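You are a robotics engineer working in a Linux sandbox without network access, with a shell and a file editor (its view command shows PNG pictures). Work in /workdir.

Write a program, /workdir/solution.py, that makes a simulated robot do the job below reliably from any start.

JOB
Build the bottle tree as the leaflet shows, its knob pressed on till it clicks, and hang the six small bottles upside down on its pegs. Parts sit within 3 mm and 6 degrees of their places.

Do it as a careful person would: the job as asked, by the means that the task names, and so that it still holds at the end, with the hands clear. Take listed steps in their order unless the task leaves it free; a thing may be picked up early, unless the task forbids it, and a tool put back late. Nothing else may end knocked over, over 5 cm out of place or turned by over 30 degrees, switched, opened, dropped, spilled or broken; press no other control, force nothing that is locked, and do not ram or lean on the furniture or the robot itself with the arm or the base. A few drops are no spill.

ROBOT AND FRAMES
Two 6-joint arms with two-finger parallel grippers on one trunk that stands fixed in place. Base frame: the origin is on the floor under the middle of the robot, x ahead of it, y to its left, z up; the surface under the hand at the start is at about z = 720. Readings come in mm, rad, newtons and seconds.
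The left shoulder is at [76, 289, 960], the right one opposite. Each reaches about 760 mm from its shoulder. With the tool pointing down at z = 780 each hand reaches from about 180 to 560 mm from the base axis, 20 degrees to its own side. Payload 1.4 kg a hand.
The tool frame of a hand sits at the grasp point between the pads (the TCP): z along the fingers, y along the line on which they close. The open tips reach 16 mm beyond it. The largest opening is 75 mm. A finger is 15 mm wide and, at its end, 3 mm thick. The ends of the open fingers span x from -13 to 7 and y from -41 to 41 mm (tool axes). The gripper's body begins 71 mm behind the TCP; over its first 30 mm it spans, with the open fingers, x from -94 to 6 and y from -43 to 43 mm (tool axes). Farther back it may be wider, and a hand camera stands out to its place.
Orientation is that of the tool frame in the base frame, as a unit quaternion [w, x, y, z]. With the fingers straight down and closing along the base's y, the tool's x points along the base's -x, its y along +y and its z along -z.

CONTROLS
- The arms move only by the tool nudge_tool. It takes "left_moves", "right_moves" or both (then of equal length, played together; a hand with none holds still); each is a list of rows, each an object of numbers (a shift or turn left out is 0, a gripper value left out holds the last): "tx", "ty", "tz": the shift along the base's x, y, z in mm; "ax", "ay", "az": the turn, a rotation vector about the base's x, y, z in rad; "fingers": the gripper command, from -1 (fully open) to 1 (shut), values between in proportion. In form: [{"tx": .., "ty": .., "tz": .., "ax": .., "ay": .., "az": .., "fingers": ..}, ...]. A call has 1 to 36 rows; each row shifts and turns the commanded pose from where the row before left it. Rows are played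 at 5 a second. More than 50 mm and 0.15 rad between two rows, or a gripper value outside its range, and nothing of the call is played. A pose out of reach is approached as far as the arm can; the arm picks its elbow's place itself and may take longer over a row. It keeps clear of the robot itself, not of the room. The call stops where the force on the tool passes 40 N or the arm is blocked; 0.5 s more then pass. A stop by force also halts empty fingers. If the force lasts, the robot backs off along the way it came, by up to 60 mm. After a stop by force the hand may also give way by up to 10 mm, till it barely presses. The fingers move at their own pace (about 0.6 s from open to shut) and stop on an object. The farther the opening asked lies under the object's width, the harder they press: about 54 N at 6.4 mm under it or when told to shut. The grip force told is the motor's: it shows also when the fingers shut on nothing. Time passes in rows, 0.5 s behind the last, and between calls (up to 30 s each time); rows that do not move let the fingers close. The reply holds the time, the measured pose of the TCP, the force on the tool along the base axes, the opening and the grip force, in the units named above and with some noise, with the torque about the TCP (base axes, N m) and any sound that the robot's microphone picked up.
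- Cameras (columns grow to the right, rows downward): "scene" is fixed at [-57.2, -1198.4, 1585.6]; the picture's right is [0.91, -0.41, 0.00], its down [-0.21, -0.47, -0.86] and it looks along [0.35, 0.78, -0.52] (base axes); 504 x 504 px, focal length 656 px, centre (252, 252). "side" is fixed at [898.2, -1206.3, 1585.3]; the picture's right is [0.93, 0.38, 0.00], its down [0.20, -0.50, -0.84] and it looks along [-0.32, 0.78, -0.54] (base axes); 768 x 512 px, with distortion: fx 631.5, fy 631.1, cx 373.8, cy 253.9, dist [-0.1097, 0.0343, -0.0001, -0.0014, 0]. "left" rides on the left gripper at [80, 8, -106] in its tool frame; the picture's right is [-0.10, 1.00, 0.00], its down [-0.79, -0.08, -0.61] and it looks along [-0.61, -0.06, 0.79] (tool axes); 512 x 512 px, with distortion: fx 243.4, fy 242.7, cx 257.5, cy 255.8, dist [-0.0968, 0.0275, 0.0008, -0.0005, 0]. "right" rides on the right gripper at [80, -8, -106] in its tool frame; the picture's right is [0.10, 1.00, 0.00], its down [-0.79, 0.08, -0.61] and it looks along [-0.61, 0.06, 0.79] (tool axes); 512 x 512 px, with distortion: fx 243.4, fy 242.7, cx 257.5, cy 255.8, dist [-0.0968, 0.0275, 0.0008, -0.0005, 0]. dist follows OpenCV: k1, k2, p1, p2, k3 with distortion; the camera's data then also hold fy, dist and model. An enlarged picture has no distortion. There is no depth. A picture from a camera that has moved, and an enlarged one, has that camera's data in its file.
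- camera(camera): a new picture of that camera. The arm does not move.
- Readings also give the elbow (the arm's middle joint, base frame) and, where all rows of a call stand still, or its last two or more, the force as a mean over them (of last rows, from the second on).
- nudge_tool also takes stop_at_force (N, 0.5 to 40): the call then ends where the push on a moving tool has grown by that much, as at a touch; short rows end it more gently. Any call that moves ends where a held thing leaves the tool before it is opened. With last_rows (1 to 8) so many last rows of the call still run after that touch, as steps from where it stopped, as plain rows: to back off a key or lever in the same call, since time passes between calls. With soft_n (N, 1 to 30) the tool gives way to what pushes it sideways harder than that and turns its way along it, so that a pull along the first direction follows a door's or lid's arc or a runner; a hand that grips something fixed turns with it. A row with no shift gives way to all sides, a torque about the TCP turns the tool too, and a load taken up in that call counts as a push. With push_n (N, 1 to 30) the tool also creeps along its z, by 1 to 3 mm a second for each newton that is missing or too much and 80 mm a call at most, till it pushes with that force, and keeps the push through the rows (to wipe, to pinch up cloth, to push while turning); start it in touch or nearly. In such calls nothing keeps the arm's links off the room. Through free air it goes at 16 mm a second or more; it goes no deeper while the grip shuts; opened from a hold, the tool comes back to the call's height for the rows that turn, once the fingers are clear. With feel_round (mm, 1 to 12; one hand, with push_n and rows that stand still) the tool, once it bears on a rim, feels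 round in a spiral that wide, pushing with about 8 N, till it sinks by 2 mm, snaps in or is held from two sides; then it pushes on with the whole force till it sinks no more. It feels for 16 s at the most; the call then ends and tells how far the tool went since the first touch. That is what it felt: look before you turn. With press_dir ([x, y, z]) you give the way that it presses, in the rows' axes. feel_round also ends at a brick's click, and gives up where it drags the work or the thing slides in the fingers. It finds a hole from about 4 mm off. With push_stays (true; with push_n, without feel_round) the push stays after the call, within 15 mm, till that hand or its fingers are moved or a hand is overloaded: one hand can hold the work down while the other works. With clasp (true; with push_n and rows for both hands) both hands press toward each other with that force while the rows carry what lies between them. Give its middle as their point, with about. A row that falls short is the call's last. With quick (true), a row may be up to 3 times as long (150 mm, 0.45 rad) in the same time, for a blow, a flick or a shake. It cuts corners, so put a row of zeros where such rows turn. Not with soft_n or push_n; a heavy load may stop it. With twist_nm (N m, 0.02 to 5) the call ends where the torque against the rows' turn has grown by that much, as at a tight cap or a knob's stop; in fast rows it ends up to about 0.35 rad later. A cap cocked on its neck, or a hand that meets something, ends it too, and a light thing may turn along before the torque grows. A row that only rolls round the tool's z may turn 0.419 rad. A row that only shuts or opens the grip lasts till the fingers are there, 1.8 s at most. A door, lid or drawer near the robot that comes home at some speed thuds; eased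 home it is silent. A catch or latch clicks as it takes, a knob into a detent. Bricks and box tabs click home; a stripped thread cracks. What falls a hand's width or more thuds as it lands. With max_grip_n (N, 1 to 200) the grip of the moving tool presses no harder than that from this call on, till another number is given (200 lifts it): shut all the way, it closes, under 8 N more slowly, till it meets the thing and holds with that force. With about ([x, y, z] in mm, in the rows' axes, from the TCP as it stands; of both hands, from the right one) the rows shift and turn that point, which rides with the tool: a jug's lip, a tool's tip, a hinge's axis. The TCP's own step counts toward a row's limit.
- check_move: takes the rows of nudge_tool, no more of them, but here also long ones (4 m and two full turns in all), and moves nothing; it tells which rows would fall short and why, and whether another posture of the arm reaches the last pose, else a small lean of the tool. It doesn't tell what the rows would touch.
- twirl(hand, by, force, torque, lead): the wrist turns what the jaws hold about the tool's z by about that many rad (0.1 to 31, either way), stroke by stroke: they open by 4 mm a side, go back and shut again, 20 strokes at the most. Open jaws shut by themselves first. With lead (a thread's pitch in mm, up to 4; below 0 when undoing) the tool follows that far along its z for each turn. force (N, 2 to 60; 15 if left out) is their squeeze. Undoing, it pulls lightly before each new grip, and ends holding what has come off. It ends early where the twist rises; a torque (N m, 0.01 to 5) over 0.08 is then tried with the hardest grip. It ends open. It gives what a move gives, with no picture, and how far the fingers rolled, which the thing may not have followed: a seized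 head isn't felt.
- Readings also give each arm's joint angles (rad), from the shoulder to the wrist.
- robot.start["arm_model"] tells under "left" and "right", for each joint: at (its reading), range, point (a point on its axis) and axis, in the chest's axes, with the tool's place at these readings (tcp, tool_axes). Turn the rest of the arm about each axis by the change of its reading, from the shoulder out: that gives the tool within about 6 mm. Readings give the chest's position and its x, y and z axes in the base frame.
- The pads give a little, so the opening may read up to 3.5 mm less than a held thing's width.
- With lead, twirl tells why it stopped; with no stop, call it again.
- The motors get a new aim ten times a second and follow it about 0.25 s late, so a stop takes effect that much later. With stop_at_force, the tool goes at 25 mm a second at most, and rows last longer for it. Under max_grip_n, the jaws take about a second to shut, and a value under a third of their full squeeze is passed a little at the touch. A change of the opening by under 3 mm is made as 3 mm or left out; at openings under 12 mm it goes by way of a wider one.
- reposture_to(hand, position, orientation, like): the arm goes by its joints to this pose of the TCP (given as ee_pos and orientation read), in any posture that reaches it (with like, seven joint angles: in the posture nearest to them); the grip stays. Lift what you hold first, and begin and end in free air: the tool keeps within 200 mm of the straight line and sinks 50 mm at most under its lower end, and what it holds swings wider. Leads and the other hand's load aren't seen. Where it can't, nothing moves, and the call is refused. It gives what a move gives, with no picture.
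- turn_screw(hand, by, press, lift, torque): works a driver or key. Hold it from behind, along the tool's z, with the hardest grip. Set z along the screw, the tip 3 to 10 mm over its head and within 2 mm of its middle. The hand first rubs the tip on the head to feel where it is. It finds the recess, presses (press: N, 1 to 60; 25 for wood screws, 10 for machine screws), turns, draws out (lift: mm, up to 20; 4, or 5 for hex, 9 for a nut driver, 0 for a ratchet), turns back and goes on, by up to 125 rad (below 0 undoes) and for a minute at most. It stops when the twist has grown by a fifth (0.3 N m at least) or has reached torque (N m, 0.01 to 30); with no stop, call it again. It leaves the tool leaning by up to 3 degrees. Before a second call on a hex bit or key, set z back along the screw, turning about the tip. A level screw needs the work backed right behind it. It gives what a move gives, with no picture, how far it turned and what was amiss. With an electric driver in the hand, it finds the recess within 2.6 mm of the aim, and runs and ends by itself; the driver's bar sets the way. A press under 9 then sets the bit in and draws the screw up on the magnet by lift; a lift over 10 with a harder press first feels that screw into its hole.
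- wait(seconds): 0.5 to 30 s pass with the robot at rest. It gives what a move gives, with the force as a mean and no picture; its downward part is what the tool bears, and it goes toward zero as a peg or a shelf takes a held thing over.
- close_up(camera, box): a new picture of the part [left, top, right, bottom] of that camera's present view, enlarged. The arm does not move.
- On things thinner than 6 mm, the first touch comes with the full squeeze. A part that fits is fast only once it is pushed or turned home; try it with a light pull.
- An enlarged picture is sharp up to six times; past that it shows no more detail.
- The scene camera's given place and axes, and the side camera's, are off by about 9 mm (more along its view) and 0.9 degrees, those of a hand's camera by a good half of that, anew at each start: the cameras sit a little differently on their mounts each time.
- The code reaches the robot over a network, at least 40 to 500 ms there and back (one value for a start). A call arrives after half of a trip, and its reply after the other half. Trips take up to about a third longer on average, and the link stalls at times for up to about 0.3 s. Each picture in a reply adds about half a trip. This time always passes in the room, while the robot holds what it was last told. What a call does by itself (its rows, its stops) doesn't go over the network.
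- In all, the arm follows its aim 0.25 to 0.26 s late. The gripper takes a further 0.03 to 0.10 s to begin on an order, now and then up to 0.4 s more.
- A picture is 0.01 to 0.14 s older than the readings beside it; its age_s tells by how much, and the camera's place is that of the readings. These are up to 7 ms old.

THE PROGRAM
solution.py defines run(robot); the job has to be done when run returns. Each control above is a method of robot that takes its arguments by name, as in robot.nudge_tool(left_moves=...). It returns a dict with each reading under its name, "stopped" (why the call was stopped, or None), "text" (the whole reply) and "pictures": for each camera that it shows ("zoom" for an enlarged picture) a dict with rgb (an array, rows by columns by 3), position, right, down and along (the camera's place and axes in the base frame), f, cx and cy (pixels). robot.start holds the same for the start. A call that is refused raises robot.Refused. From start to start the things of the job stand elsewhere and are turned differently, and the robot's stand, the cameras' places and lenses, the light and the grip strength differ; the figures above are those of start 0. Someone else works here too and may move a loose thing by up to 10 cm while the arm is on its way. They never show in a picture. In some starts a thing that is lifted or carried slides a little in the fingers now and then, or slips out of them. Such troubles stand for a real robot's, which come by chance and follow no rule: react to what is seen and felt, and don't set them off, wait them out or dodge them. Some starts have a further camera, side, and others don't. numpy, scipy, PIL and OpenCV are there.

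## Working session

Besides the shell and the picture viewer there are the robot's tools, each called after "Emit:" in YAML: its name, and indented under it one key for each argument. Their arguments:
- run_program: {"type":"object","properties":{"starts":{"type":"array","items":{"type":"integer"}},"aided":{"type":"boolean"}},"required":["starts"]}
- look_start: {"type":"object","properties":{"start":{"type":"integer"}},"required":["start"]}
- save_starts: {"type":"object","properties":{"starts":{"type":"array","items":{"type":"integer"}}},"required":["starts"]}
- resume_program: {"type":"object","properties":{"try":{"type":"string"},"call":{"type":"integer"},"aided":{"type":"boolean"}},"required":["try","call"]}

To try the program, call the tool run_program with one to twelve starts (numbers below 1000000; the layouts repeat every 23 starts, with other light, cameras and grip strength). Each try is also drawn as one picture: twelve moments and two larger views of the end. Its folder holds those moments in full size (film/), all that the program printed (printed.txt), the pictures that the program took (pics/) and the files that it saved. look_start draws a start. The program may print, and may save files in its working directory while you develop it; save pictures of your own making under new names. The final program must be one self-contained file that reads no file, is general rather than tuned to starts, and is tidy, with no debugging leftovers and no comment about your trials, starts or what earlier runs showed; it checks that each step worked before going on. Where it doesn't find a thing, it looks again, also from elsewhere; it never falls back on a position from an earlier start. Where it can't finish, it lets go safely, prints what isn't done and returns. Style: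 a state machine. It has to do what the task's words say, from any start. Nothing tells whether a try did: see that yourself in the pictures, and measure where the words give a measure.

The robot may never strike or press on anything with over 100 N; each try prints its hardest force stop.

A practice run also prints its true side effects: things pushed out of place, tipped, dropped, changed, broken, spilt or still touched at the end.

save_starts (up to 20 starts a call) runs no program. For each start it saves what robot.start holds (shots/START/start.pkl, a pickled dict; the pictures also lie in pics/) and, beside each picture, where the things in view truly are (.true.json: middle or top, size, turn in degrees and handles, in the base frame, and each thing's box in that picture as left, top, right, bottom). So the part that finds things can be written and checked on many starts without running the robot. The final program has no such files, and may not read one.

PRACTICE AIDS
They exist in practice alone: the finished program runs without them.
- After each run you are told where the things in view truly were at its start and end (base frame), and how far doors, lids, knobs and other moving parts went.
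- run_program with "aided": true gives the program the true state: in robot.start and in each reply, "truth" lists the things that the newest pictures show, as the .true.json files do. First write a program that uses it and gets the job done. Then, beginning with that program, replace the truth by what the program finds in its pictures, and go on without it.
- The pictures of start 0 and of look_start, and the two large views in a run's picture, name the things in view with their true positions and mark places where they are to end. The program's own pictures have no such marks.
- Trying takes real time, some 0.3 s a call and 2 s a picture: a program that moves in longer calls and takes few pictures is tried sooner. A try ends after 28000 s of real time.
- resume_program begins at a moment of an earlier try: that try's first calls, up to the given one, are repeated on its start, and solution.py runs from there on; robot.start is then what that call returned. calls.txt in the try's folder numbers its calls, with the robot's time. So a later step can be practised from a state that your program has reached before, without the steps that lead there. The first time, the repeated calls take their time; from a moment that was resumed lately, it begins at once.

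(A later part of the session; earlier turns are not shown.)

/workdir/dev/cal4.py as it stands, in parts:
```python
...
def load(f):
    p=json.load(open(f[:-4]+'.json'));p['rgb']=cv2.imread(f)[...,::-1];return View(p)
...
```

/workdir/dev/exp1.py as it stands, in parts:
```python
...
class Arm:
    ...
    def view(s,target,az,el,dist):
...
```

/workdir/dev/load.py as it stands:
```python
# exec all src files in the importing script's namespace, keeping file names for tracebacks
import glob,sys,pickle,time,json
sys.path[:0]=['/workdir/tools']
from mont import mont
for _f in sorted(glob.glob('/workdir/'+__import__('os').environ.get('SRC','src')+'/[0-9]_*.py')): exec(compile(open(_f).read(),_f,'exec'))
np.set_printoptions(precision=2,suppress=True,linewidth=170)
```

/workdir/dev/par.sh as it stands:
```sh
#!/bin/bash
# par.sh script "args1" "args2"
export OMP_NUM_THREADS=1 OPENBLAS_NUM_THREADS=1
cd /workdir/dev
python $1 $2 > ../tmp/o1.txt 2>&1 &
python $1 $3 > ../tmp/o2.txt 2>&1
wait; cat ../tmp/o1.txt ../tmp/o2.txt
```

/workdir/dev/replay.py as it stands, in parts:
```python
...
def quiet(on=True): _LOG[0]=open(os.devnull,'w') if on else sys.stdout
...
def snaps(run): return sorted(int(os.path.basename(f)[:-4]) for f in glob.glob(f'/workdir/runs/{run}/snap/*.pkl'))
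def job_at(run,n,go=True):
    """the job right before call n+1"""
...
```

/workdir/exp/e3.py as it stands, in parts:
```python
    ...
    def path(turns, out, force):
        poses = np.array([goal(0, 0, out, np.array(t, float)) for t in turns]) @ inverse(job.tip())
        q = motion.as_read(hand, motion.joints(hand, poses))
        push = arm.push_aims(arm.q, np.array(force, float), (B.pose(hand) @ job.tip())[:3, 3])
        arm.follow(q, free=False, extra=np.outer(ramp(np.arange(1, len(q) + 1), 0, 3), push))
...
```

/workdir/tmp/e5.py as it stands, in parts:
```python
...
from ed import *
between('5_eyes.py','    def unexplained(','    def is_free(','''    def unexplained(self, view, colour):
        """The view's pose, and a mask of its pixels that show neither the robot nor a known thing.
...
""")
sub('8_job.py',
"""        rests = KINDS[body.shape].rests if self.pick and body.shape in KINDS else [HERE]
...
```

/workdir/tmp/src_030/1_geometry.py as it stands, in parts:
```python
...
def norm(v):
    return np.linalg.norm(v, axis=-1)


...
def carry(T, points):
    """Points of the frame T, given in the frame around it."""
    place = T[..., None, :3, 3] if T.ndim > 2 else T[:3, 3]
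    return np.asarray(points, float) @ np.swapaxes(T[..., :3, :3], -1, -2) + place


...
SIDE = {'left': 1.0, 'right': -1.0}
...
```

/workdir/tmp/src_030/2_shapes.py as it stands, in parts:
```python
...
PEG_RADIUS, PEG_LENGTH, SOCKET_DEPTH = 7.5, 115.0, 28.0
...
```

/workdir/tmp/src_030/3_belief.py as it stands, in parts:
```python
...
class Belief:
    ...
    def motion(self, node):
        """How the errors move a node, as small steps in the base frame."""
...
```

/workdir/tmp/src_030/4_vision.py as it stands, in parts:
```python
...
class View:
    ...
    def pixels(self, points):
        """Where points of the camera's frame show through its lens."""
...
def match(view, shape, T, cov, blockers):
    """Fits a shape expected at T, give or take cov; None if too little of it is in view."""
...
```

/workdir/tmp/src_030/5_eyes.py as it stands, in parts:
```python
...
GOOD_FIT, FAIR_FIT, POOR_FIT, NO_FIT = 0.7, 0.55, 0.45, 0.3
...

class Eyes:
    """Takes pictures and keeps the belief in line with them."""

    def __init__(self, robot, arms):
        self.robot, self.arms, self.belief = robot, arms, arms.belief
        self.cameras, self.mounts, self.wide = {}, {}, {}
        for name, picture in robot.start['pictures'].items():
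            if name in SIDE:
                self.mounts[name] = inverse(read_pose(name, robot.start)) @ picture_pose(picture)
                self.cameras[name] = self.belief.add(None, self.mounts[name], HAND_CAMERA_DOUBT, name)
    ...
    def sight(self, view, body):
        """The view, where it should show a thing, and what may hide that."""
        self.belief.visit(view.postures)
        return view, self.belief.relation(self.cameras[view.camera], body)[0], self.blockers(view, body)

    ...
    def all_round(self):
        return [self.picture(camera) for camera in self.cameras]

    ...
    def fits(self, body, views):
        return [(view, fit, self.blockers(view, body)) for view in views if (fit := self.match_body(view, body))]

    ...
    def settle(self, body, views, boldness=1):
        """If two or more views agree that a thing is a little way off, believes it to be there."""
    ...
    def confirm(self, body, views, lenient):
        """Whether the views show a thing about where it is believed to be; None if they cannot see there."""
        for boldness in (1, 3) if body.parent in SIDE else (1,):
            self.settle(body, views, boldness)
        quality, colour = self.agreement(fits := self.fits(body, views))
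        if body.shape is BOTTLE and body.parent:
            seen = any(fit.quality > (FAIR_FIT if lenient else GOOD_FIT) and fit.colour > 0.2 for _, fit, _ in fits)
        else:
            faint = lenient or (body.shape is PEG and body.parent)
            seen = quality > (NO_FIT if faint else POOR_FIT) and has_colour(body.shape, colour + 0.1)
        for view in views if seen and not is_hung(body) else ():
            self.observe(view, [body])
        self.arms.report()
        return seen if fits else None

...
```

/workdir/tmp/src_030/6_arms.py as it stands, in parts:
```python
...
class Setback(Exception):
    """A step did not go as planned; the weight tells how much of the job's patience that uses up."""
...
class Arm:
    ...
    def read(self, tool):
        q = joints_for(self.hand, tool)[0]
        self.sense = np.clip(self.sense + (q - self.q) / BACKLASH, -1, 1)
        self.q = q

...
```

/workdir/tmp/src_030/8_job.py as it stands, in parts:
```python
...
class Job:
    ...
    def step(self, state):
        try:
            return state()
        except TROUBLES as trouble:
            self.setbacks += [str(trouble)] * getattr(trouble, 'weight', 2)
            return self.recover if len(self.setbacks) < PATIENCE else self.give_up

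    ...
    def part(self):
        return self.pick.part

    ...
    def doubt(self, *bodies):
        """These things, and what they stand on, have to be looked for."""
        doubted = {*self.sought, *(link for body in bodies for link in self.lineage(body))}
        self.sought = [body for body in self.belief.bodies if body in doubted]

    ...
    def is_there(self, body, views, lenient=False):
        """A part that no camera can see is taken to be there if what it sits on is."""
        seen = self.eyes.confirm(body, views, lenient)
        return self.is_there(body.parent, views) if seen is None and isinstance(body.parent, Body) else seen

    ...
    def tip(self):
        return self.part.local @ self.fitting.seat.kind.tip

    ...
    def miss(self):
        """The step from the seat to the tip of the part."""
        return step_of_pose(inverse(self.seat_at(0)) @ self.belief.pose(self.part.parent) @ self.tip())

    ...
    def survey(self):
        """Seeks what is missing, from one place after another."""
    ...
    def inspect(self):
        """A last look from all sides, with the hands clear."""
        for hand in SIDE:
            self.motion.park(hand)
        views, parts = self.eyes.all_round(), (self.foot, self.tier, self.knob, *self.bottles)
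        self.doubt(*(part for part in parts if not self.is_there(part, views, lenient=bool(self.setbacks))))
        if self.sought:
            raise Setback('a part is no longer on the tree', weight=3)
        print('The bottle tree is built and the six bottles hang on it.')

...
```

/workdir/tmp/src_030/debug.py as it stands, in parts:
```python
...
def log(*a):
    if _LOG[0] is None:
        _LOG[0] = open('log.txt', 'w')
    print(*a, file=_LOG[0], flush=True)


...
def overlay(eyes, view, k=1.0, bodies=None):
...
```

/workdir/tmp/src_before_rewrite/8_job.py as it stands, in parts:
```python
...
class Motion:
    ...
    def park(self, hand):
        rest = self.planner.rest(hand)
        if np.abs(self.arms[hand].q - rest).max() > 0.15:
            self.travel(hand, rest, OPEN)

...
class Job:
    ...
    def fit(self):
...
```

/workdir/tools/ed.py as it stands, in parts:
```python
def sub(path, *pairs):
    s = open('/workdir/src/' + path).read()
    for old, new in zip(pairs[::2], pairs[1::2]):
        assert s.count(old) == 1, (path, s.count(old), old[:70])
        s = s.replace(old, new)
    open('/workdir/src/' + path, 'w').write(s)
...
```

```bash
cd /workdir/dev && export OMP_NUM_THREADS=1 OPENBLAS_NUM_THREADS=1 && cat > v3.py <<'E'
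from replay import *
quiet()
run,n,idx=sys.argv[1],int(sys.argv[2]),int(sys.argv[3])
old=Eyes.all_round
def f(s):
    v=old(s);b=J.bottles[idx]
    print([(x.camera,round(float(f.quality),2),round(float(f.colour),2),round(f.weight)) for x in v for _,f,_ in s.fits(b,[x])])
    got=[]
    for x in v:
        im=overlay(s,x);_,T,_=s.sight(x,b);p=x.pixels(carry(T,b.shape.middle[None]))[0];h=int(x.focal[0]*170/norm(T[:3,3]))
        k=im.shape[0]/x.size[1]
        got.append(cv2.resize(cv2.getRectSubPix(im,(int(2*h*k),int(2*h*k)),tuple(map(float,p*k))),(560,560),interpolation=cv2.INTER_CUBIC))
    got+=[0*got[0]]*(4-len(got))
    cv2.imwrite('/workdir/tmp/v1.png',np.vstack([np.hstack(got[:2]),np.hstack(got[2:4])]))
    raise Done
Eyes.all_round=f
J,r=job_at(run,n,go=False);r.until=10**6
try: J.step(J.inspect)
except Done: pass
E
python v3.py 030_start313 706 0
```

```text
[('right', 0.73, 0.05, 54), ('side', 0.78, 0.0, 38)]
```

View /workdir/tmp/v1.png

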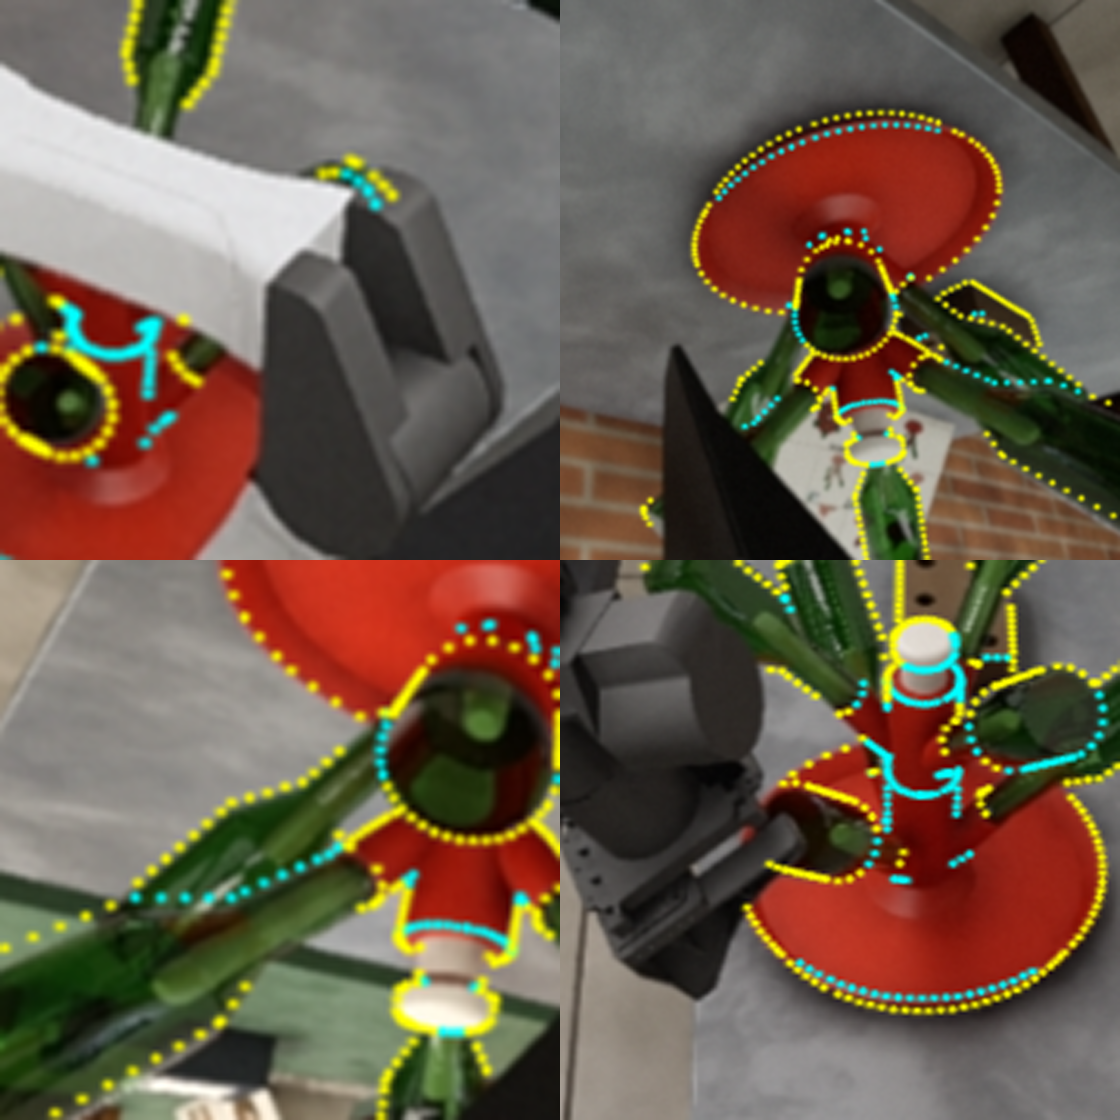

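```bash
cd /workdir/dev && export OMP_NUM_THREADS=1 OPENBLAS_NUM_THREADS=1 && cat > v4.py <<'E'
"""fits of hung bottles at inspect, and of phantom bottles on empty pegs (all-round pictures in mid job)"""
from replay import *
quiet()
old=Eyes.all_round
out=[]
for run in sys.argv[2:]:
    for k in snaps(run):
        J,r=job_at(run,k,go=False)
        if J.debug_state!='inspect': continue
        def f(s):
            v=old(s)
            for p in (J.foot,J.tier,J.knob): s.confirm(p,v,False)
            for i,b in enumerate(J.bottles):
                s.settle(b,v)
                out.append((run,k,i,[(x.camera,float(f.quality),float(f.colour),f.weight) for x in v for _,f,_ in s.fits(b,[x])]))
            raise Done
        Eyes.all_round=f
        r.until=10**6
        try: J.step(J.inspect)
        except Done: pass
pickle.dump(out,open(f'/workdir/tmp/hung{sys.argv[1]}.pkl','wb'))
E
cd ..; A=$(cd runs; ls -d 028_* 026_* | tr '\n' ' '); B=$(cd runs; ls -d 030_* 027_* | tr '\n' ' '); dev/par.sh v4.py "A $A" "B $B"; python - <<'E'
import pickle, numpy as np
o=pickle.load(open('/workdir/tmp/hungA.pkl','rb'))+pickle.load(open('/workdir/tmp/hungB.pkl','rb'))
print(len(o))
for run,k,i,f in o:
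    if not any(q>0.75 and c>0.25 for _,q,c,w in f): print(run,k,i,[(n,round(q,2),round(c,2),round(w)) for n,q,c,w in f])
E
```

```text
228
026_start240 725 5 [('scene', 0.65, 0.31, 39), ('right', 0.72, 0.78, 24), ('side', 0.82, 0.02, 36)]
028_start246 654 0 [('scene', 0.86, 0.0, 41), ('right', 0.65, 0.68, 30), ('left', 0.63, 0.02, 41), ('side', 0.73, 0.38, 32)]
028_start250 738 5 [('scene', 0.65, 0.54, 42), ('side', 0.66, 0.75, 24)]
028_start250 749 5 [('scene', 0.68, 0.55, 42), ('side', 0.67, 0.8, 23)]
028_start253 714 1 [('scene', 0.75, 0.67, 27), ('right', 0.69, 0.6, 19), ('left', 0.55, 0.2, 16), ('side', 0.94, 0.24, 24)]
027_start237 671 2 [('scene', 0.72, 0.19, 23), ('left', 0.62, 0.11, 22)]
030_start306 696 4 [('scene', 0.65, 0.07, 13), ('right', 0.58, 0.23, 48), ('left', 0.53, 0.72, 40), ('side', 0.63, 0.81, 26)]
030_start306 696 5 [('scene', 0.85, 0.22, 29)]
030_start313 655 0 [('right', 0.72, 0.07, 56), ('side', 0.86, 0.0, 37)]
030_start313 706 0 [('right', 0.74, 0.05, 56), ('side', 0.77, 0.0, 38)]
030_start313 810 0 [('right', 0.78, 0.08, 52), ('side', 0.85, 0.0, 35)]
030_start313 910 0 [('right', 0.77, 0.08, 52), ('side', 0.85, 0.0, 33)]
```

```bash
cd /workdir && export OMP_NUM_THREADS=1 OPENBLAS_NUM_THREADS=1 && python - <<'E'
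import sys; sys.path.insert(0,'tools')
from ed import *
sub('5_eyes.py', '''class Eyes:
''', '''def glass_evidence(fit, lenient):
    """Glass can have a weak outline, and is not green before the red tray; either halves what a view counts."""
    outline = 1 if lenient or fit.quality > GOOD_FIT else 0.5
    return (fit.quality > FAIR_FIT) * outline * (1 if fit.colour > 0.2 else 0.5)


class Eyes:
''',
'''            seen = any(fit.quality > (FAIR_FIT if lenient else GOOD_FIT) and fit.colour > 0.2 for _, fit, _ in fits)
''','''            seen = sum(glass_evidence(fit, lenient) for _, fit, _ in fits) >= 1
''')
sub('8_job.py', '''        """A last look from all sides, with the hands clear."""
        for hand in SIDE:
            self.motion.park(hand)
        views, parts = self.eyes.all_round(), (self.foot, self.tier, self.knob, *self.bottles)
        self.doubt(*(part for part in parts if not self.is_there(part, views, lenient=bool(self.setbacks))))
        if self.sought:
            raise Setback('a part is no longer on the tree', weight=3)
''', '''        """A last look from all sides, with the hands clear. What does not show from here is left to the survey."""
        for hand in SIDE:
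            self.motion.park(hand)
        trouble = 'a part does not show on the tree'
        if trouble not in self.setbacks:
            views, parts = self.eyes.all_round(), (self.foot, self.tier, self.knob, *self.bottles)
            self.doubt(*(part for part in parts if not self.is_there(part, views)))
            if self.sought:
                raise Setback(trouble)
''')
E
python tools/build.py debug exp/r.py && cp -r src tmp/src_031; awk 'length>120' src/[1-8]*.py | wc -l; (cd dev; python t_smoke.py 2>&1 | tail -3)
```

```text
2971 lines
0
335 ['turn'] choose ['the left arm stopped: drop']
The bottle tree is built and the six bottles hang on it.
754 ['inspect'] None []
```

Emit:
run_program:
  starts: [315,316,317,318,319,320,321,322]

```text
start 315: the program ran to its end; ended at 914 s after 669 calls; force stops 0; side effects: none; picture: runs/031_start315/film.png
truly, at the start (base frame, mm): bottle tree foot middle [477.0, -14.0, 785.0], turned -93.0 degrees; upper tier middle [650.0, 220.0, 768.0], turned 37.0 degrees; draining peg middle [445.0, 296.0, 785.0], turned -74.0 degrees; small sauce bottle middle [445.0, -236.0, 800.0], turned -86.0 degrees; draining peg middle [493.0, 310.0, 785.0], turned -74.0 degrees; small sauce bottle middle [659.0, -174.0, 800.0], turned 79.0 degrees; draining peg middle [458.0, 248.0, 785.0], turned -74.0 degrees; small sauce bottle middle [592.0, -254.0, 800.0], turned 15.0 degrees; draining peg middle [507.0, 262.0, 785.0], turned -74.0 degrees; small sauce bottle middle [733.0, -288.0, 800.0], turned -48.0 degrees; draining peg middle [472.0, 200.0, 785.0], turned -74.0 degrees; small sauce bottle middle [474.0, -338.0, 800.0], turned -147.0 degrees; draining peg middle [520.0, 214.0, 785.0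], turned -74.0 degrees; small sauce bottle middle [654.0, -389.0, 800.0], turned -67.0 degrees; top knob middle [562.0, 414.0, 738.0], turned 178.0 degrees; peg holder middle [482.0, 255.0, 740.0], turned -74.0 degrees
truly, at the end (base frame, mm): bottle tree foot middle [481.0, -10.0, 785.0], turned 108.0 degrees; upper tier middle [490.0, -17.0, 878.0], turned -132.0 degrees; small sauce bottle middle [580.0, 22.0, 853.0], turned -166.0 degrees; small sauce bottle middle [460.0, -111.0, 853.0], turned 140.0 degrees; small sauce bottle middle [404.0, 59.0, 853.0], turned -6.0 degrees; small sauce bottle middle [383.0, -42.0, 955.0], turned 139.0 degrees; small sauce bottle middle [557.0, -80.0, 956.0], turned 46.0 degrees; small sauce bottle middle [504.0, 91.0, 955.0], turned 125.0 degrees; top knob middle [481.0, -10.0, 933.0], turned -29.0 degrees; peg holder middle [482.0, 255.0, 740.0], turned -74.0 degrees
The bottle tree is built and the six bottles hang on it.
calls 669 t 913 cpu 73 {'survey': 1, 'turn': 4, 'fetch': 14, 'enter': 14, 'regrip': 0, 'put_down': 0, 'check': 14} []

start 316: the program ran to its end; ended at 1081 s after 685 calls; force stops 0; side effects: none; picture: runs/031_start316/film.png
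truly, at the start (base frame, mm): bottle tree foot middle [388.0, -39.0, 785.0], turned -179.0 degrees; upper tier middle [592.0, 178.0, 768.0], turned 88.0 degrees; draining peg middle [314.0, 254.0, 785.0], turned -92.0 degrees; small sauce bottle middle [351.0, -335.0, 800.0], turned 74.0 degrees; draining peg middle [364.0, 252.0, 785.0], turned -92.0 degrees; small sauce bottle middle [435.0, -409.0, 800.0], turned -29.0 degrees; draining peg middle [312.0, 204.0, 785.0], turned -92.0 degrees; small sauce bottle middle [653.0, -464.0, 800.0], turned -58.0 degrees; draining peg middle [362.0, 202.0, 785.0], turned -92.0 degrees; small sauce bottle middle [463.0, -312.0, 800.0], turned 178.0 degrees; draining peg middle [311.0, 154.0, 785.0], turned -92.0 degrees; small sauce bottle middle [330.0, -463.0, 800.0], turned -54.0 degrees; draining peg middle [361.0, 152.0, 785.0], turned -92.0 degrees; small sauce bottle middle [682.0, -163.0, 800.0], turned -158.0 degrees; top knob middle [452.0, 376.0, 738.0], turned -155.0 degrees; peg holder middle [337.0, 203.0, 740.0], turned -92.0 degrees
truly, at the end (base frame, mm): bottle tree foot middle [398.0, -46.0, 785.0], turned -149.0 degrees; upper tier middle [387.0, -47.0, 878.0], turned 91.0 degrees; small sauce bottle middle [348.0, -137.0, 853.0], turned 131.0 degrees; small sauce bottle middle [452.0, -134.0, 956.0], turned -95.0 degrees; small sauce bottle middle [295.0, -48.0, 956.0], turned 73.0 degrees; small sauce bottle middle [501.0, -44.0, 853.0], turned -102.0 degrees; small sauce bottle middle [448.0, 44.0, 956.0], turned -29.0 degrees; small sauce bottle middle [344.0, 42.0, 853.0], turned -87.0 degrees; top knob middle [398.0, -46.0, 933.0], turned 176.0 degrees; peg holder middle [337.0, 202.0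, 740.0], turned -92.0 degrees
The bottle tree is built and the six bottles hang on it.
calls 685 t 1081 cpu 91 {'survey': 3, 'turn': 2, 'fetch': 15, 'enter': 14, 'regrip': 0, 'put_down': 0, 'check': 14} ['the upper tier is not where it was', 'a part does not show on the tree']

start 317: the program ran to its end; ended at 937 s after 694 calls; force stops 0; side effects: none; picture: runs/031_start317/film.png
truly, at the start (base frame, mm): bottle tree foot middle [564.0, -50.0, 785.0], turned -3.0 degrees; upper tier middle [597.0, 182.0, 768.0], turned 172.0 degrees; draining peg middle [433.0, 251.0, 785.0], turned -83.0 degrees; small sauce bottle middle [439.0, -232.0, 800.0], turned -125.0 degrees; draining peg middle [483.0, 257.0, 785.0], turned -83.0 degrees; small sauce bottle middle [759.0, -233.0, 800.0], turned 55.0 degrees; draining peg middle [439.0, 201.0, 785.0], turned -83.0 degrees; small sauce bottle middle [484.0, -467.0, 800.0], turned -77.0 degrees; draining peg middle [489.0, 207.0, 785.0], turned -83.0 degrees; small sauce bottle middle [553.0, -326.0, 800.0], turned -30.0 degrees; draining peg middle [445.0, 151.0, 785.0], turned -83.0 degrees; small sauce bottle middle [708.0, -420.0, 800.0], turned 175.0 degrees; draining peg middle [495.0, 157.0, 785.0], turned -83.0 degrees; small sauce bottle middle [391.0, -432.0, 800.0], turned 82.0 degrees; top knob middle [608.0, 446.0, 738.0], turned -33.0 degrees; peg holder middle [464.0, 204.0, 740.0], turned -83.0 degrees
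truly, at the end (base frame, mm): bottle tree foot middle [496.0, -50.0, 785.0], turned -139.0 degrees; upper tier middle [500.0, -40.0, 878.0], turned -19.0 degrees; small sauce bottle middle [461.0, -148.0, 853.0], turned -38.0 degrees; small sauce bottle middle [598.0, -31.0, 853.0], turned 92.0 degrees; small sauce bottle middle [564.0, -128.0, 956.0], turned 180.0 degrees; small sauce bottle middle [429.0, 29.0, 853.0], turned 72.0 degrees; small sauce bottle middle [394.0, -70.0, 955.0], turned -105.0 degrees; small sauce bottle middle [528.0, 48.0, 956.0], turned -41.0 degrees; top knob middle [496.0, -50.0, 933.0], turned 144.0 degrees; peg holder middle [465.0, 203.0, 740.0], turned -83.0 degrees
The bottle tree is built and the six bottles hang on it.
calls 694 t 936 cpu 70 {'survey': 1, 'turn': 7, 'fetch': 14, 'enter': 14, 'regrip': 0, 'put_down': 0, 'check': 14} []

start 318: the program ran to its end; ended at 949 s after 656 calls; force stops 0; side effects: none; picture: runs/031_start318/film.png
truly, at the start (base frame, mm): bottle tree foot middle [461.0, -38.0, 785.0], turned -91.0 degrees; upper tier middle [607.0, 209.0, 768.0], turned -52.0 degrees; draining peg middle [431.0, 317.0, 785.0], turned -118.0 degrees; small sauce bottle middle [456.0, -502.0, 800.0], turned 65.0 degrees; draining peg middle [475.0, 294.0, 785.0], turned -118.0 degrees; small sauce bottle middle [377.0, -395.0, 800.0], turned -85.0 degrees; draining peg middle [408.0, 273.0, 785.0], turned -118.0 degrees; small sauce bottle middle [378.0, -303.0, 800.0], turned 73.0 degrees; draining peg middle [452.0, 250.0, 785.0], turned -118.0 degrees; small sauce bottle middle [531.0, -297.0, 800.0], turned -91.0 degrees; draining peg middle [385.0, 228.0, 785.0], turned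 -118.0 degrees; small sauce bottle middle [457.0, -266.0, 800.0], turned -92.0 degrees; draining peg middle [429.0, 205.0, 785.0], turned -118.0 degrees; small sauce bottle middle [610.0, -376.0, 800.0], turned -154.0 degrees; top knob middle [540.0, 391.0, 738.0], turned 61.0 degrees; peg holder middle [430.0, 261.0, 740.0], turned -118.0 degrees
truly, at the end (base frame, mm): bottle tree foot middle [472.0, -50.0, 785.0], turned 88.0 degrees; upper tier middle [461.0, -50.0, 878.0], turned 88.0 degrees; small sauce bottle middle [526.0, 36.0, 957.0], turned -101.0 degrees; small sauce bottle middle [521.0, -142.0, 956.0], turned 24.0 degrees; small sauce bottle middle [424.0, 41.0, 853.0], turned -97.0 degrees; small sauce bottle middle [576.0, -53.0, 853.0], turned 35.0 degrees; small sauce bottle middle [418.0, -138.0, 853.0], turned -73.0 degrees; small sauce bottle middle [369.0, -47.0, 955.0], turned -96.0 degrees; top knob middle [472.0, -50.0, 933.0], turned -180.0 degrees; peg holder middle [428.0, 262.0, 740.0], turned -119.0 degrees
The bottle tree is built and the six bottles hang on it.
calls 656 t 949 cpu 76 {'survey': 2, 'turn': 3, 'fetch': 14, 'enter': 14, 'regrip': 0, 'put_down': 0, 'check': 14} ['a part does not show on the tree']

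start 319: the program ran to its end; ended at 1161 s after 701 calls; force stops 0; side effects: none; picture: runs/031_start319/film.png
truly, at the start (base frame, mm): bottle tree foot middle [539.0, -102.0, 785.0], turned -104.0 degrees; upper tier middle [540.0, 157.0, 768.0], turned -106.0 degrees; draining peg middle [381.0, 236.0, 785.0], turned -100.0 degrees; small sauce bottle middle [699.0, -384.0, 800.0], turned -9.0 degrees; draining peg middle [430.0, 227.0, 785.0], turned -100.0 degrees; small sauce bottle middle [446.0, -312.0, 800.0], turned -139.0 degrees; draining peg middle [372.0, 187.0, 785.0], turned -100.0 degrees; small sauce bottle middle [444.0, -420.0, 800.0], turned 150.0 degrees; draining peg middle [421.0, 178.0, 785.0], turned -100.0 degrees; small sauce bottle middle [559.0, -447.0, 800.0], turned -117.0 degrees; draining peg middle [363.0, 137.0, 785.0], turned -100.0 degrees; small sauce bottle middle [356.0, -356.0, 800.0], turned -22.0 degrees; draining peg middle [412.0, 129.0, 785.0], turned -100.0 degrees; small sauce bottle middle [521.0, -558.0, 800.0], turned 81.0 degrees; top knob middle [342.0, 28.0, 738.0], turned 4.0 degrees; peg holder middle [396.0, 182.0, 740.0], turned -100.0 degrees
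truly, at the end (base frame, mm): bottle tree foot middle [512.0, -89.0, 785.0], turned -12.0 degrees; upper tier middle [514.0, -79.0, 878.0], turned -11.0 degrees; small sauce bottle middle [611.0, -57.0, 853.0], turned 126.0 degrees; small sauce bottle middle [491.0, -190.0, 853.0], turned -28.0 degrees; small sauce bottle middle [590.0, -157.0, 955.0], turned -146.0 degrees; small sauce bottle middle [415.0, -124.0, 956.0], turned 173.0 degrees; small sauce bottle middle [435.0, -20.0, 853.0], turned 78.0 degrees; small sauce bottle middle [531.0, 12.0, 956.0], turned -86.0 degrees; top knob middle [512.0, -89.0, 933.0], turned 82.0 degrees; peg holder middle [395.0, 182.0, 740.0], turned -100.0 degrees
The bottle tree is built and the six bottles hang on it.
calls 701 t 1159 cpu 69 {'survey': 1, 'turn': 5, 'fetch': 14, 'enter': 14, 'regrip': 0, 'put_down': 0, 'check': 14} []

start 320: the program ran to its end; ended at 926 s after 660 calls; force stops 0; side effects: none; picture: runs/031_start320/film.png
truly, at the start (base frame, mm): bottle tree foot middle [523.0, -14.0, 785.0], turned -83.0 degrees; upper tier middle [579.0, 221.0, 768.0], turned -26.0 degrees; draining peg middle [359.0, 344.0, 785.0], turned -82.0 degrees; small sauce bottle middle [506.0, -365.0, 800.0], turned -82.0 degrees; draining peg middle [409.0, 351.0, 785.0], turned -82.0 degrees; small sauce bottle middle [739.0, -202.0, 800.0], turned 158.0 degrees; draining peg middle [366.0, 295.0, 785.0], turned -82.0 degrees; small sauce bottle middle [386.0, -404.0, 800.0], turned -37.0 degrees; draining peg middle [416.0, 301.0, 785.0], turned -82.0 degrees; small sauce bottle middle [645.0, -212.0, 800.0], turned -107.0 degrees; draining peg middle [373.0, 245.0, 785.0], turned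 -82.0 degrees; small sauce bottle middle [502.0, -229.0, 800.0], turned -27.0 degrees; draining peg middle [422.0, 252.0, 785.0], turned -82.0 degrees; small sauce bottle middle [401.0, -298.0, 800.0], turned 107.0 degrees; top knob middle [623.0, 349.0, 738.0], turned 10.0 degrees; peg holder middle [391.0, 298.0, 740.0], turned -82.0 degrees
truly, at the end (base frame, mm): bottle tree foot middle [498.0, -15.0, 785.0], turned 105.0 degrees; upper tier middle [487.0, -18.0, 878.0], turned 105.0 degrees; small sauce bottle middle [571.0, -88.0, 955.0], turned 174.0 degrees; small sauce bottle middle [424.0, 58.0, 853.0], turned -6.0 degrees; small sauce bottle middle [524.0, 85.0, 956.0], turned 83.0 degrees; small sauce bottle middle [471.0, -115.0, 853.0], turned -40.0 degrees; small sauce bottle middle [598.0, 11.0, 853.0], turned 116.0 degrees; small sauce bottle middle [398.0, -44.0, 956.0], turned -19.0 degrees; top knob middle [498.0, -15.0, 933.0], turned 175.0 degrees; peg holder middle [393.0, 298.0, 740.0], turned -82.0 degrees
The bottle tree is built and the six bottles hang on it.
calls 660 t 926 cpu 72 {'survey': 2, 'turn': 4, 'fetch': 15, 'enter': 14, 'regrip': 0, 'put_down': 0, 'check': 14} ['the upper tier is not where it was']

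start 321: the program ran to its end; ended at 977 s after 642 calls; force stops 0; side effects: none; picture: runs/031_start321/film.png
truly, at the start (base frame, mm): bottle tree foot middle [468.0, 64.0, 785.0], turned 86.0 degrees; upper tier middle [455.0, 340.0, 768.0], turned -179.0 degrees; draining peg middle [288.0, 376.0, 785.0], turned -84.0 degrees; small sauce bottle middle [368.0, -373.0, 800.0], turned -49.0 degrees; draining peg middle [338.0, 381.0, 785.0], turned -84.0 degrees; small sauce bottle middle [589.0, -150.0, 800.0], turned 33.0 degrees; draining peg middle [293.0, 326.0, 785.0], turned -84.0 degrees; small sauce bottle middle [410.0, -279.0, 800.0], turned -16.0 degrees; draining peg middle [343.0, 331.0, 785.0], turned -84.0 degrees; small sauce bottle middle [272.0, 5.0, 800.0], turned -102.0 degrees; draining peg middle [298.0, 276.0, 785.0], turned -84.0 degrees; small sauce bottle middle [597.0, -332.0, 800.0], turned -168.0 degrees; draining peg middle [348.0, 281.0, 785.0], turned -84.0 degrees; small sauce bottle middle [632.0, -441.0, 800.0], turned -133.0 degrees; top knob middle [640.0, 450.0, 738.0], turned 46.0 degrees; peg holder middle [318.0, 328.0, 740.0], turned -84.0 degrees
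truly, at the end (base frame, mm): bottle tree foot middle [462.0, 53.0, 785.0], turned -134.0 degrees; upper tier middle [465.0, 64.0, 878.0], turned -14.0 degrees; small sauce bottle middle [537.0, -18.0, 955.0], turned 92.0 degrees; small sauce bottle middle [437.0, -48.0, 853.0], turned -42.0 degrees; small sauce bottle middle [561.0, 82.0, 853.0], turned 113.0 degrees; small sauce bottle middle [387.0, 125.0, 853.0], turned -140.0 degrees; small sauce bottle middle [363.0, 24.0, 956.0], turned -79.0 degrees; small sauce bottle middle [488.0, 153.0, 956.0], turned 87.0 degrees; top knob middle [462.0, 53.0, 933.0], turned 138.0 degrees; peg holder middle [321.0, 329.0, 740.0], turned -85.0 degrees
The bottle tree is built and the six bottles hang on it.
calls 642 t 976 cpu 64 {'survey': 1, 'turn': 4, 'fetch': 14, 'enter': 14, 'regrip': 0, 'put_down': 0, 'check': 14} []

start 322: the program ran to its end; ended at 974 s after 697 calls; force stops 0; side effects: none; picture: runs/031_start322/film.png
truly, at the start (base frame, mm): bottle tree foot middle [429.0, -71.0, 785.0], turned -94.0 degrees; upper tier middle [678.0, 439.0, 768.0], turned 0.0 degrees; draining peg middle [327.0, 248.0, 785.0], turned -89.0 degrees; small sauce bottle middle [641.0, -126.0, 800.0], turned 43.0 degrees; draining peg middle [377.0, 249.0, 785.0], turned -89.0 degrees; small sauce bottle middle [473.0, -391.0, 800.0], turned 170.0 degrees; draining peg middle [328.0, 198.0, 785.0], turned -89.0 degrees; small sauce bottle middle [674.0, -347.0, 800.0], turned 139.0 degrees; draining peg middle [378.0, 199.0, 785.0], turned -89.0 degrees; small sauce bottle middle [395.0, -287.0, 800.0], turned 154.0 degrees; draining peg middle [329.0, 148.0, 785.0], turned -89.0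 degrees; small sauce bottle middle [489.0, -278.0, 800.0], turned -141.0 degrees; draining peg middle [379.0, 149.0, 785.0], turned -89.0 degrees; small sauce bottle middle [618.0, -531.0, 800.0], turned 17.0 degrees; top knob middle [648.0, 152.0, 738.0], turned 50.0 degrees; peg holder middle [353.0, 199.0, 740.0], turned -89.0 degrees
truly, at the end (base frame, mm): bottle tree foot middle [442.0, -45.0, 785.0], turned 110.0 degrees; upper tier middle [432.0, -49.0, 878.0], turned 111.0 degrees; small sauce bottle middle [539.0, -9.0, 853.0], turned 179.0 degrees; small sauce bottle middle [460.0, 57.0, 955.0], turned -30.0 degrees; small sauce bottle middle [522.0, -110.0, 956.0], turned 54.0 degrees; small sauce bottle middle [362.0, 21.0, 853.0], turned 47.0 degrees; small sauce bottle middle [424.0, -147.0, 853.0], turned 11.0 degrees; small sauce bottle middle [345.0, -81.0, 955.0], turned -119.0 degrees; top knob middle [442.0, -45.0, 933.0], turned -139.0 degrees; peg holder middle [352.0, 199.0, 740.0], turned -89.0 degrees
The bottle tree is built and the six bottles hang on it.
calls 697 t 974 cpu 77 {'survey': 2, 'turn': 4, 'fetch': 15, 'enter': 14, 'regrip': 1, 'put_down': 0, 'check': 15} ['a move was cut short (stopped in row 7 (righ']
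```

```bash
cd /workdir; for r in 031_start316 031_start318; do n=$(grep -n "== inspect" runs/$r/log.txt | head -1 | cut -d: -f1); tail -n +$n runs/$r/log.txt | grep -E "==|confirm.*(False|None)|settled|find" | cut -c1-100 | tr '\n' ';'; echo; done; for r in 030_start313 030_start314 031_start322; do echo ---- $r; n=$(grep -n "== regrip" runs/$r/log.txt | head -1 | cut -d: -f1); sed -n "$((n-22)),$((n+22))p" runs/$r/log.txt | cut -c1-130 | grep -E "==|miss|press"; done
```

```text
== inspect @650 t1038 cpu74 ;  confirm bott1 False;  confirm bott4 False;== recover @655 t1042 cpu76 ;== choose @655 t1042 cpu76 ;== survey @656 t1042 cpu76 ;  confirm bott4 False;  find bott4 False [ 313.5 -189.4  910.9] yaw -121 up -0.73;== choose @682 t1073 cpu91 ;== inspect @683 t1073 cpu91 ;
== inspect @632 t926 cpu69 ;  confirm bott0 False;  confirm bott1 None;== recover @636 t929 cpu70 ;== choose @636 t929 cpu70 ;== survey @637 t929 cpu70 ;  confirm bott0 False;  find bott0 False [ 303.3  -43.5 1006.2] yaw 111 up -0.69;  settled bott0 [-0.2  0.5 -3.1 -0.2  1.2 -0. ];== choose @653 t943 cpu76 ;== inspect @654 t943 cpu76 ;
---- 030_start313
  press F5.0 rows 20 twist 27
  miss [ 0.2  0.1  0.6  0.1 -0.2 -0.6] sd [0.4 0.9 0.8]
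  miss [ 0.1  0.5  0.7  0.4 -0.2 -0.4] sd [0.2 0.9 0.8]
  press F5.0 rows 10 twist 0
  miss [ 1.4 -0.6 -0.7 -0.1 -0.5 -0.6] sd [0.4 0.9 0.9]
  miss [ 0.4 -0.1  0.3 -0.6 -0.9 -0.5] sd [0.2 0.9 0.9]
== release @263 t370 cpu30 
== check @266 t374 cpu30 
  miss [-0.  -0.1  5.6  0.7 -0.9  0. ] sd [0.1 0.1 0.3]
== regrip @273 t374 cpu31 
== press @278 t382 cpu32 
  miss [-1.4  0.2  1.4  0.1 -0.4 -0. ] sd [1.  1.6 0.8]
  press F5.0 rows 10 twist 27
  miss [-2.2 -0.4  0.1 -0.3 -0.3 -1.1] sd [1.1 1.6 0.8]
  miss [ 0.2  0.3 -0.6 -0.1 -0.9 -1.1] sd [0.3 1.  0.9]
== release @281 t386 cpu32 
== check @284 t391 cpu32 
---- 030_start314
  press F5.0 rows 20 twist 27
  miss [ 0.3  0.3  0.6  0.3 -0.   0.2] sd [0.6 0.9 0.7]
  miss [-0.2 -0.3  0.5  0.2 -0.1  0.1] sd [0.5 0.9 0.6]
  press F5.0 rows 10 twist 0
  miss [ 0.5  0.5 -1.7  0.1 -0.1  0.3] sd [0.6 0.9 0.7]
  miss [ 0.2 -0.8  0.1 -0.2 -0.7  0.3] sd [0.5 0.9 0.7]
== release @275 t441 cpu31 
== check @278 t447 cpu31 
  miss [ 0.1 -0.   7.7  0.2  0.3 -0. ] sd [0.1 0.1 0.4]
== regrip @285 t447 cpu31 
== press @291 t460 cpu32 
  miss [-0.9 -0.6  8.2  0.2  0.2 -0. ] sd [1.2 1.4 0.7]
  press F5.0 rows 20 twist 27
  miss [-1.  -1.   7.6  0.1 -0.4 -0.6] sd [1.2 1.5 0.8]
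  miss [-0.  -0.1  7.8  0.1 -0.7 -0.8] sd [0.6 1.  0.8]
  press F8.0 rows 20 twist 27
  miss [ 0.7  0.8  7.4  0.3 -0.6 -0.4] sd [0.7 1.1 0.9]
  miss [ 0.1  0.   7.8  0.1 -1.  -0.6] sd [0.5 0.9 0.9]
  press F11.0 rows 20 twist 27
---- 031_start322
  miss [ 0.9 -0.1  6.   0.4 -0.1 -0.6] sd [1.1 0.2 0.6]
  press F5.0 rows 20 twist 27
  miss [ 0.6 -0.3  0.5  0.5 -0.2 -0.7] sd [1.2 0.6 0.7]
  miss [ 0.8  0.1  0.7  0.4 -0.1 -0.6] sd [1.2 0.2 0.7]
  press F5.0 rows 10 twist 0
  miss [ 0.9  1.3 -0.8  0.3 -0.2 -0. ] sd [1.2 0.4 0.7]
  miss [ 1.1  0.6  0.9  1.  -0.9 -0.2] sd [1.2 0.2 0.8]
== release @268 t355 cpu36 
== check @271 t360 cpu36 
  miss [ 0.9 -1.   2.8  0.7 -0.8  0. ] sd [0.5 0.3 0.4]
== regrip @274 t360 cpu36 
== press @280 t367 cpu37 
  miss [ 0.7 -0.9  1.9  0.1 -0.3  0. ] sd [1.7 1.1 0.8]
  press F5.0 rows 10 twist 27
  miss [-0.2 -0.4 -0.5  0.3  0.2 -0.6] sd [1.7 1.2 0.8]
  miss [ 0.8  0.2 -0.2  0.2 -0.5 -0.3] sd [1.5 0.3 0.8]
== release @283 t371 cpu37 
== check @286 t376 cpu37 
```

```bash
cd /workdir && python - <<'E'
import glob,re,numpy as np
rows=[]
for f in sorted(glob.glob('runs/0[23][0-8]_*/log.txt')):
    if f[5:8]<'026': continue
    L=open(f).read().split('\n');part=None;st=None
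    for l in L:
        m=re.match(r'== (\w+) @(\d+).*?(\w+\d)?$',l)
        if l.startswith('== '):
            st=l.split()[1];at=l.split()[2]
            if st=='approach': part=l.split()[-1]
        if st=='check' and l.startswith('  miss') and part.startswith('peg'):
            v=[float(x) for x in re.findall(r'-?\d+\.\d*',l)]
            rows.append((f[5:17],at,v[2],v[8]))
a=np.array([r[2:] for r in rows]);print(len(a),np.percentile(a,[0,5,50,95,99,100],axis=0).round(2))
print([r for r in rows if r[3]>0.9 or abs(r[2])>1.4])
E
r=030_start314; n=$(grep -n "== regrip" runs/$r/log.txt | head -1 | cut -d: -f1); sed -n "$((n-60)),$((n+60))p" runs/$r/log.txt | cut -c1-130 | grep -E "==|miss|press" | awk '!/miss/ || NR%1==0' | cut -c1-60 | tr '\n' ';'; cat dev/seat.py
```

```text
243 [[-5.6   0.2 ]
 [-1.28  0.2 ]
 [ 0.2   0.3 ]
 [ 1.    0.5 ]
 [ 2.42  0.5 ]
 [ 7.7   1.4 ]]
[('026_start213', '@150', -4.1, 0.3), ('026_start232', '@262', -4.3, 0.4), ('027_start234', '@112', -4.8, 0.3), ('027_start241', '@131', -1.5, 0.5), ('028_start249', '@124', -2.0, 0.3), ('028_start251', '@334', 1.6, 0.3), ('030_start309', '@134', -2.6, 0.4), ('030_start310', '@263', -5.6, 0.5), ('030_start311', '@324', 1.9, 0.3), ('030_start313', '@266', 5.6, 0.3), ('030_start314', '@278', 7.7, 0.4), ('031_start315', '@194', 0.3, 1.4), ('031_start317', '@241', -5.0, 0.4), ('031_start320', '@127', -2.7, 0.3), ('031_start321', '@104', -4.6, 0.3), ('031_start321', '@135', -5.4, 0.5), ('031_start321', '@180', -5.0, 0.5), ('031_start322', '@271', 2.8, 0.4)]
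== choose @247 t389 cpu28 ;== approach @247 t389 cpu28 left peg5;  miss [ 0.7 -5.5 56.2 -0.5  0.3 -0.1] sd [0.4 0.5 0.3];== enter @258 t402 cpu29 ;  miss [ 0.2  0.8 35.7 -0.1  1.   1.6] sd [0.2 0.3 0.2];  miss [ 0.5 -0.6 23.6 -0.2  0.6  1.8] sd [0.5 0.5 0.5];  miss [ 0.  -1.  24.2 -0.3  0.4  1.6] sd [0.4 0.5 0.4];== feed @263 t411 cpu30 ;== press @263 t411 cpu30 ;  press F5.0 rows 20 twist 27;  miss [-4.4 -0.4 17.9  0.7  0.4 -0.5] sd [0.5 0.6 0.5];  miss [-0.7  0.1 16.6  0.8  2.7  2. ] sd [0.4 0.7 0.5];  press F5.0 rows 20 twist 27;  miss [-1.2 -0.3  7.9  0.5 -0.   0.1] sd [0.8 0.9 0.8];  miss [-0.2 -0.5  8.2  0.2 -0.2  0.1] sd [0.5 0.8 0.5];  press F5.0 rows 20 twist 27;  miss [ 0.3  0.3  0.6  0.3 -0.   0.2] sd [0.6 0.9 0.7];  miss [-0.2 -0.3  0.5  0.2 -0.1  0.1] sd [0.5 0.9 0.6];  press F5.0 rows 10 twist 0;  miss [ 0.5  0.5 -1.7  0.1 -0.1  0.3] sd [0.6 0.9 0.7];  miss [ 0.2 -0.8  0.1 -0.2 -0.7  0.3] sd [0.5 0.9 0.7];== release @275 t441 cpu31 ;== check @278 t447 cpu31 ;  miss [ 0.1 -0.   7.7  0.2  0.3 -0. ] sd [0.1 0.1 0.4];== regrip @285 t447 cpu31 ;== press @291 t460 cpu32 ;  miss [-0.9 -0.6  8.2  0.2  0.2 -0. ] sd [1.2 1.4 0.7];  press F5.0 rows 20 twist 27;  miss [-1.  -1.   7.6  0.1 -0.4 -0.6] sd [1.2 1.5 0.8];  miss [-0.  -0.1  7.8  0.1 -0.7 -0.8] sd [0.6 1.  0.8];  press F8.0 rows 20 twist 27;  miss [ 0.7  0.8  7.4  0.3 -0.6 -0.4] sd [0.7 1.1 0.9];  miss [ 0.1  0.   7.8  0.1 -1.  -0.6] sd [0.5 0.9 0.9];  press F11.0 rows 20 twist 27;  miss [-0.  -0.1  7.1  0.1 -0.3  0.1] sd [0.6 0.9 1. ];  miss [ 0.2 -0.5  7.6 -0.3 -0.8 -0.1] sd [0.5 0.8 0.9];  press F14.0 rows 20 twist 27;  miss [ 0.1 -0.7  6.7 -0.2 -0.6 -0.3] sd [0.7 0.9 1. ];  miss [ 0.2 -0.8  7.6 -0.3 -0.7 -0.2] sd [0.5 0.8 1. ];  press F18.0 rows 20 twist 27;  miss [ 0.1 -1.1  6.8 -0.6 -0.5 -0.4] sd [0.6 0.9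 1.1];  miss [ 0.2 -1.1  7.6 -0.5 -0.7 -0.2] sd [0.5 0.8 1. ];  press F23.0 rows 20 twist 27;  miss [-0.3 -1.4  6.1 -0.8 -0.2 -0.2] sd [0.7 0.9 1.1];  miss [ 0.3 -1.7  7.6 -0.8 -0.5 -0.1] sd [0.5 0.8 1.1];  press F28.0 rows 20 twist 27;  miss [ 0.  -2.3  6.6 -1.3 -0.4 -0.6] sd [0.7 1.  1.2];  miss [ 0.4 -2.1  7.6 -1.1 -0.7 -0.4] sd [0.5 0.9 1.1];== release @312 t519 cpu33 ;== check @315 t525 cpu33 ;  miss [-0.  -0.   0.8  0.3  0.3 -0. ] sd [0.1 0.1 0.3];# true seating of pegs, tier and knob in aided runs
import pickle,sys,numpy as np
for run in sys.argv[1:]:
    R=pickle.load(open(f'{run}/replies.pkl','rb'));L=open(f'{run}/log.txt').read().split('\n')
    n0=next((int(l.split('@')[1].split()[0]) for l in L if l.startswith('== hand_over')),10**6)
    out={};best=[]
    for n,r in R.items():
        if not isinstance(r,dict) or not r.get('truth'): continue
        T=r['truth'];f=[t for t in T if 'foot' in t['name']]
        if not f or not n0-15<n<n0+40: continue
        c=np.array(f[0]['centre'])
        for t in T:
            d=np.array(t['centre'])-c
            if t['name']=='draining peg':
                up=d[2]>80;a=int(round((np.degrees(np.arctan2(d[1],d[0]))-f[0]['yaw']-30)/60))%6
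                e=np.array([np.hypot(*d[:2])-66.7,d[2]+785-(918.7 if up else 816.5)])
                out.setdefault((up,a),[]).append([e@(0.616,0.788),e@(0.788,-0.616)])
    print(run.split('/')[-1],' '.join(f'{"LU"[int(k[0])]}{np.mean(v,0)[0]:+.1f}/{np.mean(v,0)[1]:+.1f}' for k,v in sorted(out.items())))
```

```bash
cd /workdir/dev && export OMP_NUM_THREADS=1 OPENBLAS_NUM_THREADS=1 && cat > v5.py <<'E'
from replay import *
quiet()
old=Eyes.observe
tiles=[]
for arg in sys.argv[1:]:
    run,n=arg.split('@');n=int(n)
    J,r=job_at(run,n,go=False);r.until=10**6
    line=[];row=[]
    def f(s,view,bodies,restless=()):
        res=old(s,view,bodies,restless)
        if view is not None and J.part in res:
            fit=res[J.part]
            line.append(f'{view.camera}/{view.focal[0]:.0f}: q{fit.quality:.2f} s{fit.surprise:.0f} -> {J.miss()[2]:.1f}')
            im=overlay(s,view);_,T,_=s.sight(view,J.part);tip=carry(T,np.array([[0,0,PEG_LENGTH-8.]]));p=view.pixels(tip)[0];h=int(view.focal[0]*22/norm(tip[0]))
            k=im.shape[0]/view.size[1]
            row.append(cv2.resize(cv2.getRectSubPix(im,(int(2*h*k),int(2*h*k)),tuple(map(float,p*k))),(260,260),interpolation=cv2.INTER_CUBIC))
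        return res
    Eyes.observe=f
    try: J.step(J.check)
    except Done: pass
    print(arg,line)
    tiles.append(np.hstack((row+[0*row[0]]*3)[:3]))
if len(tiles)%2: tiles.append(0*tiles[0])
cv2.imwrite('/workdir/tmp/v1.png',np.vstack([np.hstack(tiles[i:i+2]) for i in range(0,len(tiles),2)]))
E
python v5.py 030_start309@134 030_start310@263 030_start313@266 030_start314@278 031_start317@241 031_start321@104 031_start321@135 031_start322@271
```

```text
030_start309@134 ['right/243: q0.90 s1 -> -2.8', 'left/1296: q0.99 s4 -> -2.5', 'right/511: q0.68 s10 -> -2.6']
030_start310@263 ['left/243: q0.77 s2 -> -6.1', 'left/607: q0.88 s2 -> -5.6']
030_start313@266 ['left/243: q0.63 s2 -> 8.0', 'right/243: q0.85 s13 -> 7.1', 'left/243: q0.61 s0 -> 7.2', 'side/632: q0.48 s3 -> 7.2', 'right/1308: q0.93 s42 -> 5.6', 'left/542: q0.69 s2 -> 5.6']
030_start314@278 ['left/243: q0.69 s3 -> 8.0', 'scene/479: q0.86 s1 -> 8.0', 'left/243: q0.68 s1 -> 8.0', 'side/562: q0.88 s4 -> 7.7', 'right/1379: q1.00 s11 -> 7.9', 'left/521: q0.59 s7 -> 7.7']
031_start317@241 ['left/243: q0.87 s3 -> -6.1', 'right/1386: q0.58 s19 -> -4.5', 'left/576: q0.82 s3 -> -5.0']
031_start321@104 ['left/243: q0.94 s5 -> -4.8', 'right/1343: q1.00 s7 -> -4.3', 'left/639: q0.90 s11 -> -4.6']
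031_start321@135 ['left/243: q0.75 s2 -> -5.1', 'right/1312: q0.80 s7 -> -4.6', 'left/634: q0.85 s24 -> -5.4']
031_start322@271 ['right/243: q0.88 s2 -> 1.0', 'left/1265: q0.95 s5 -> 1.9', 'right/528: q0.98 s65 -> 2.8']
```

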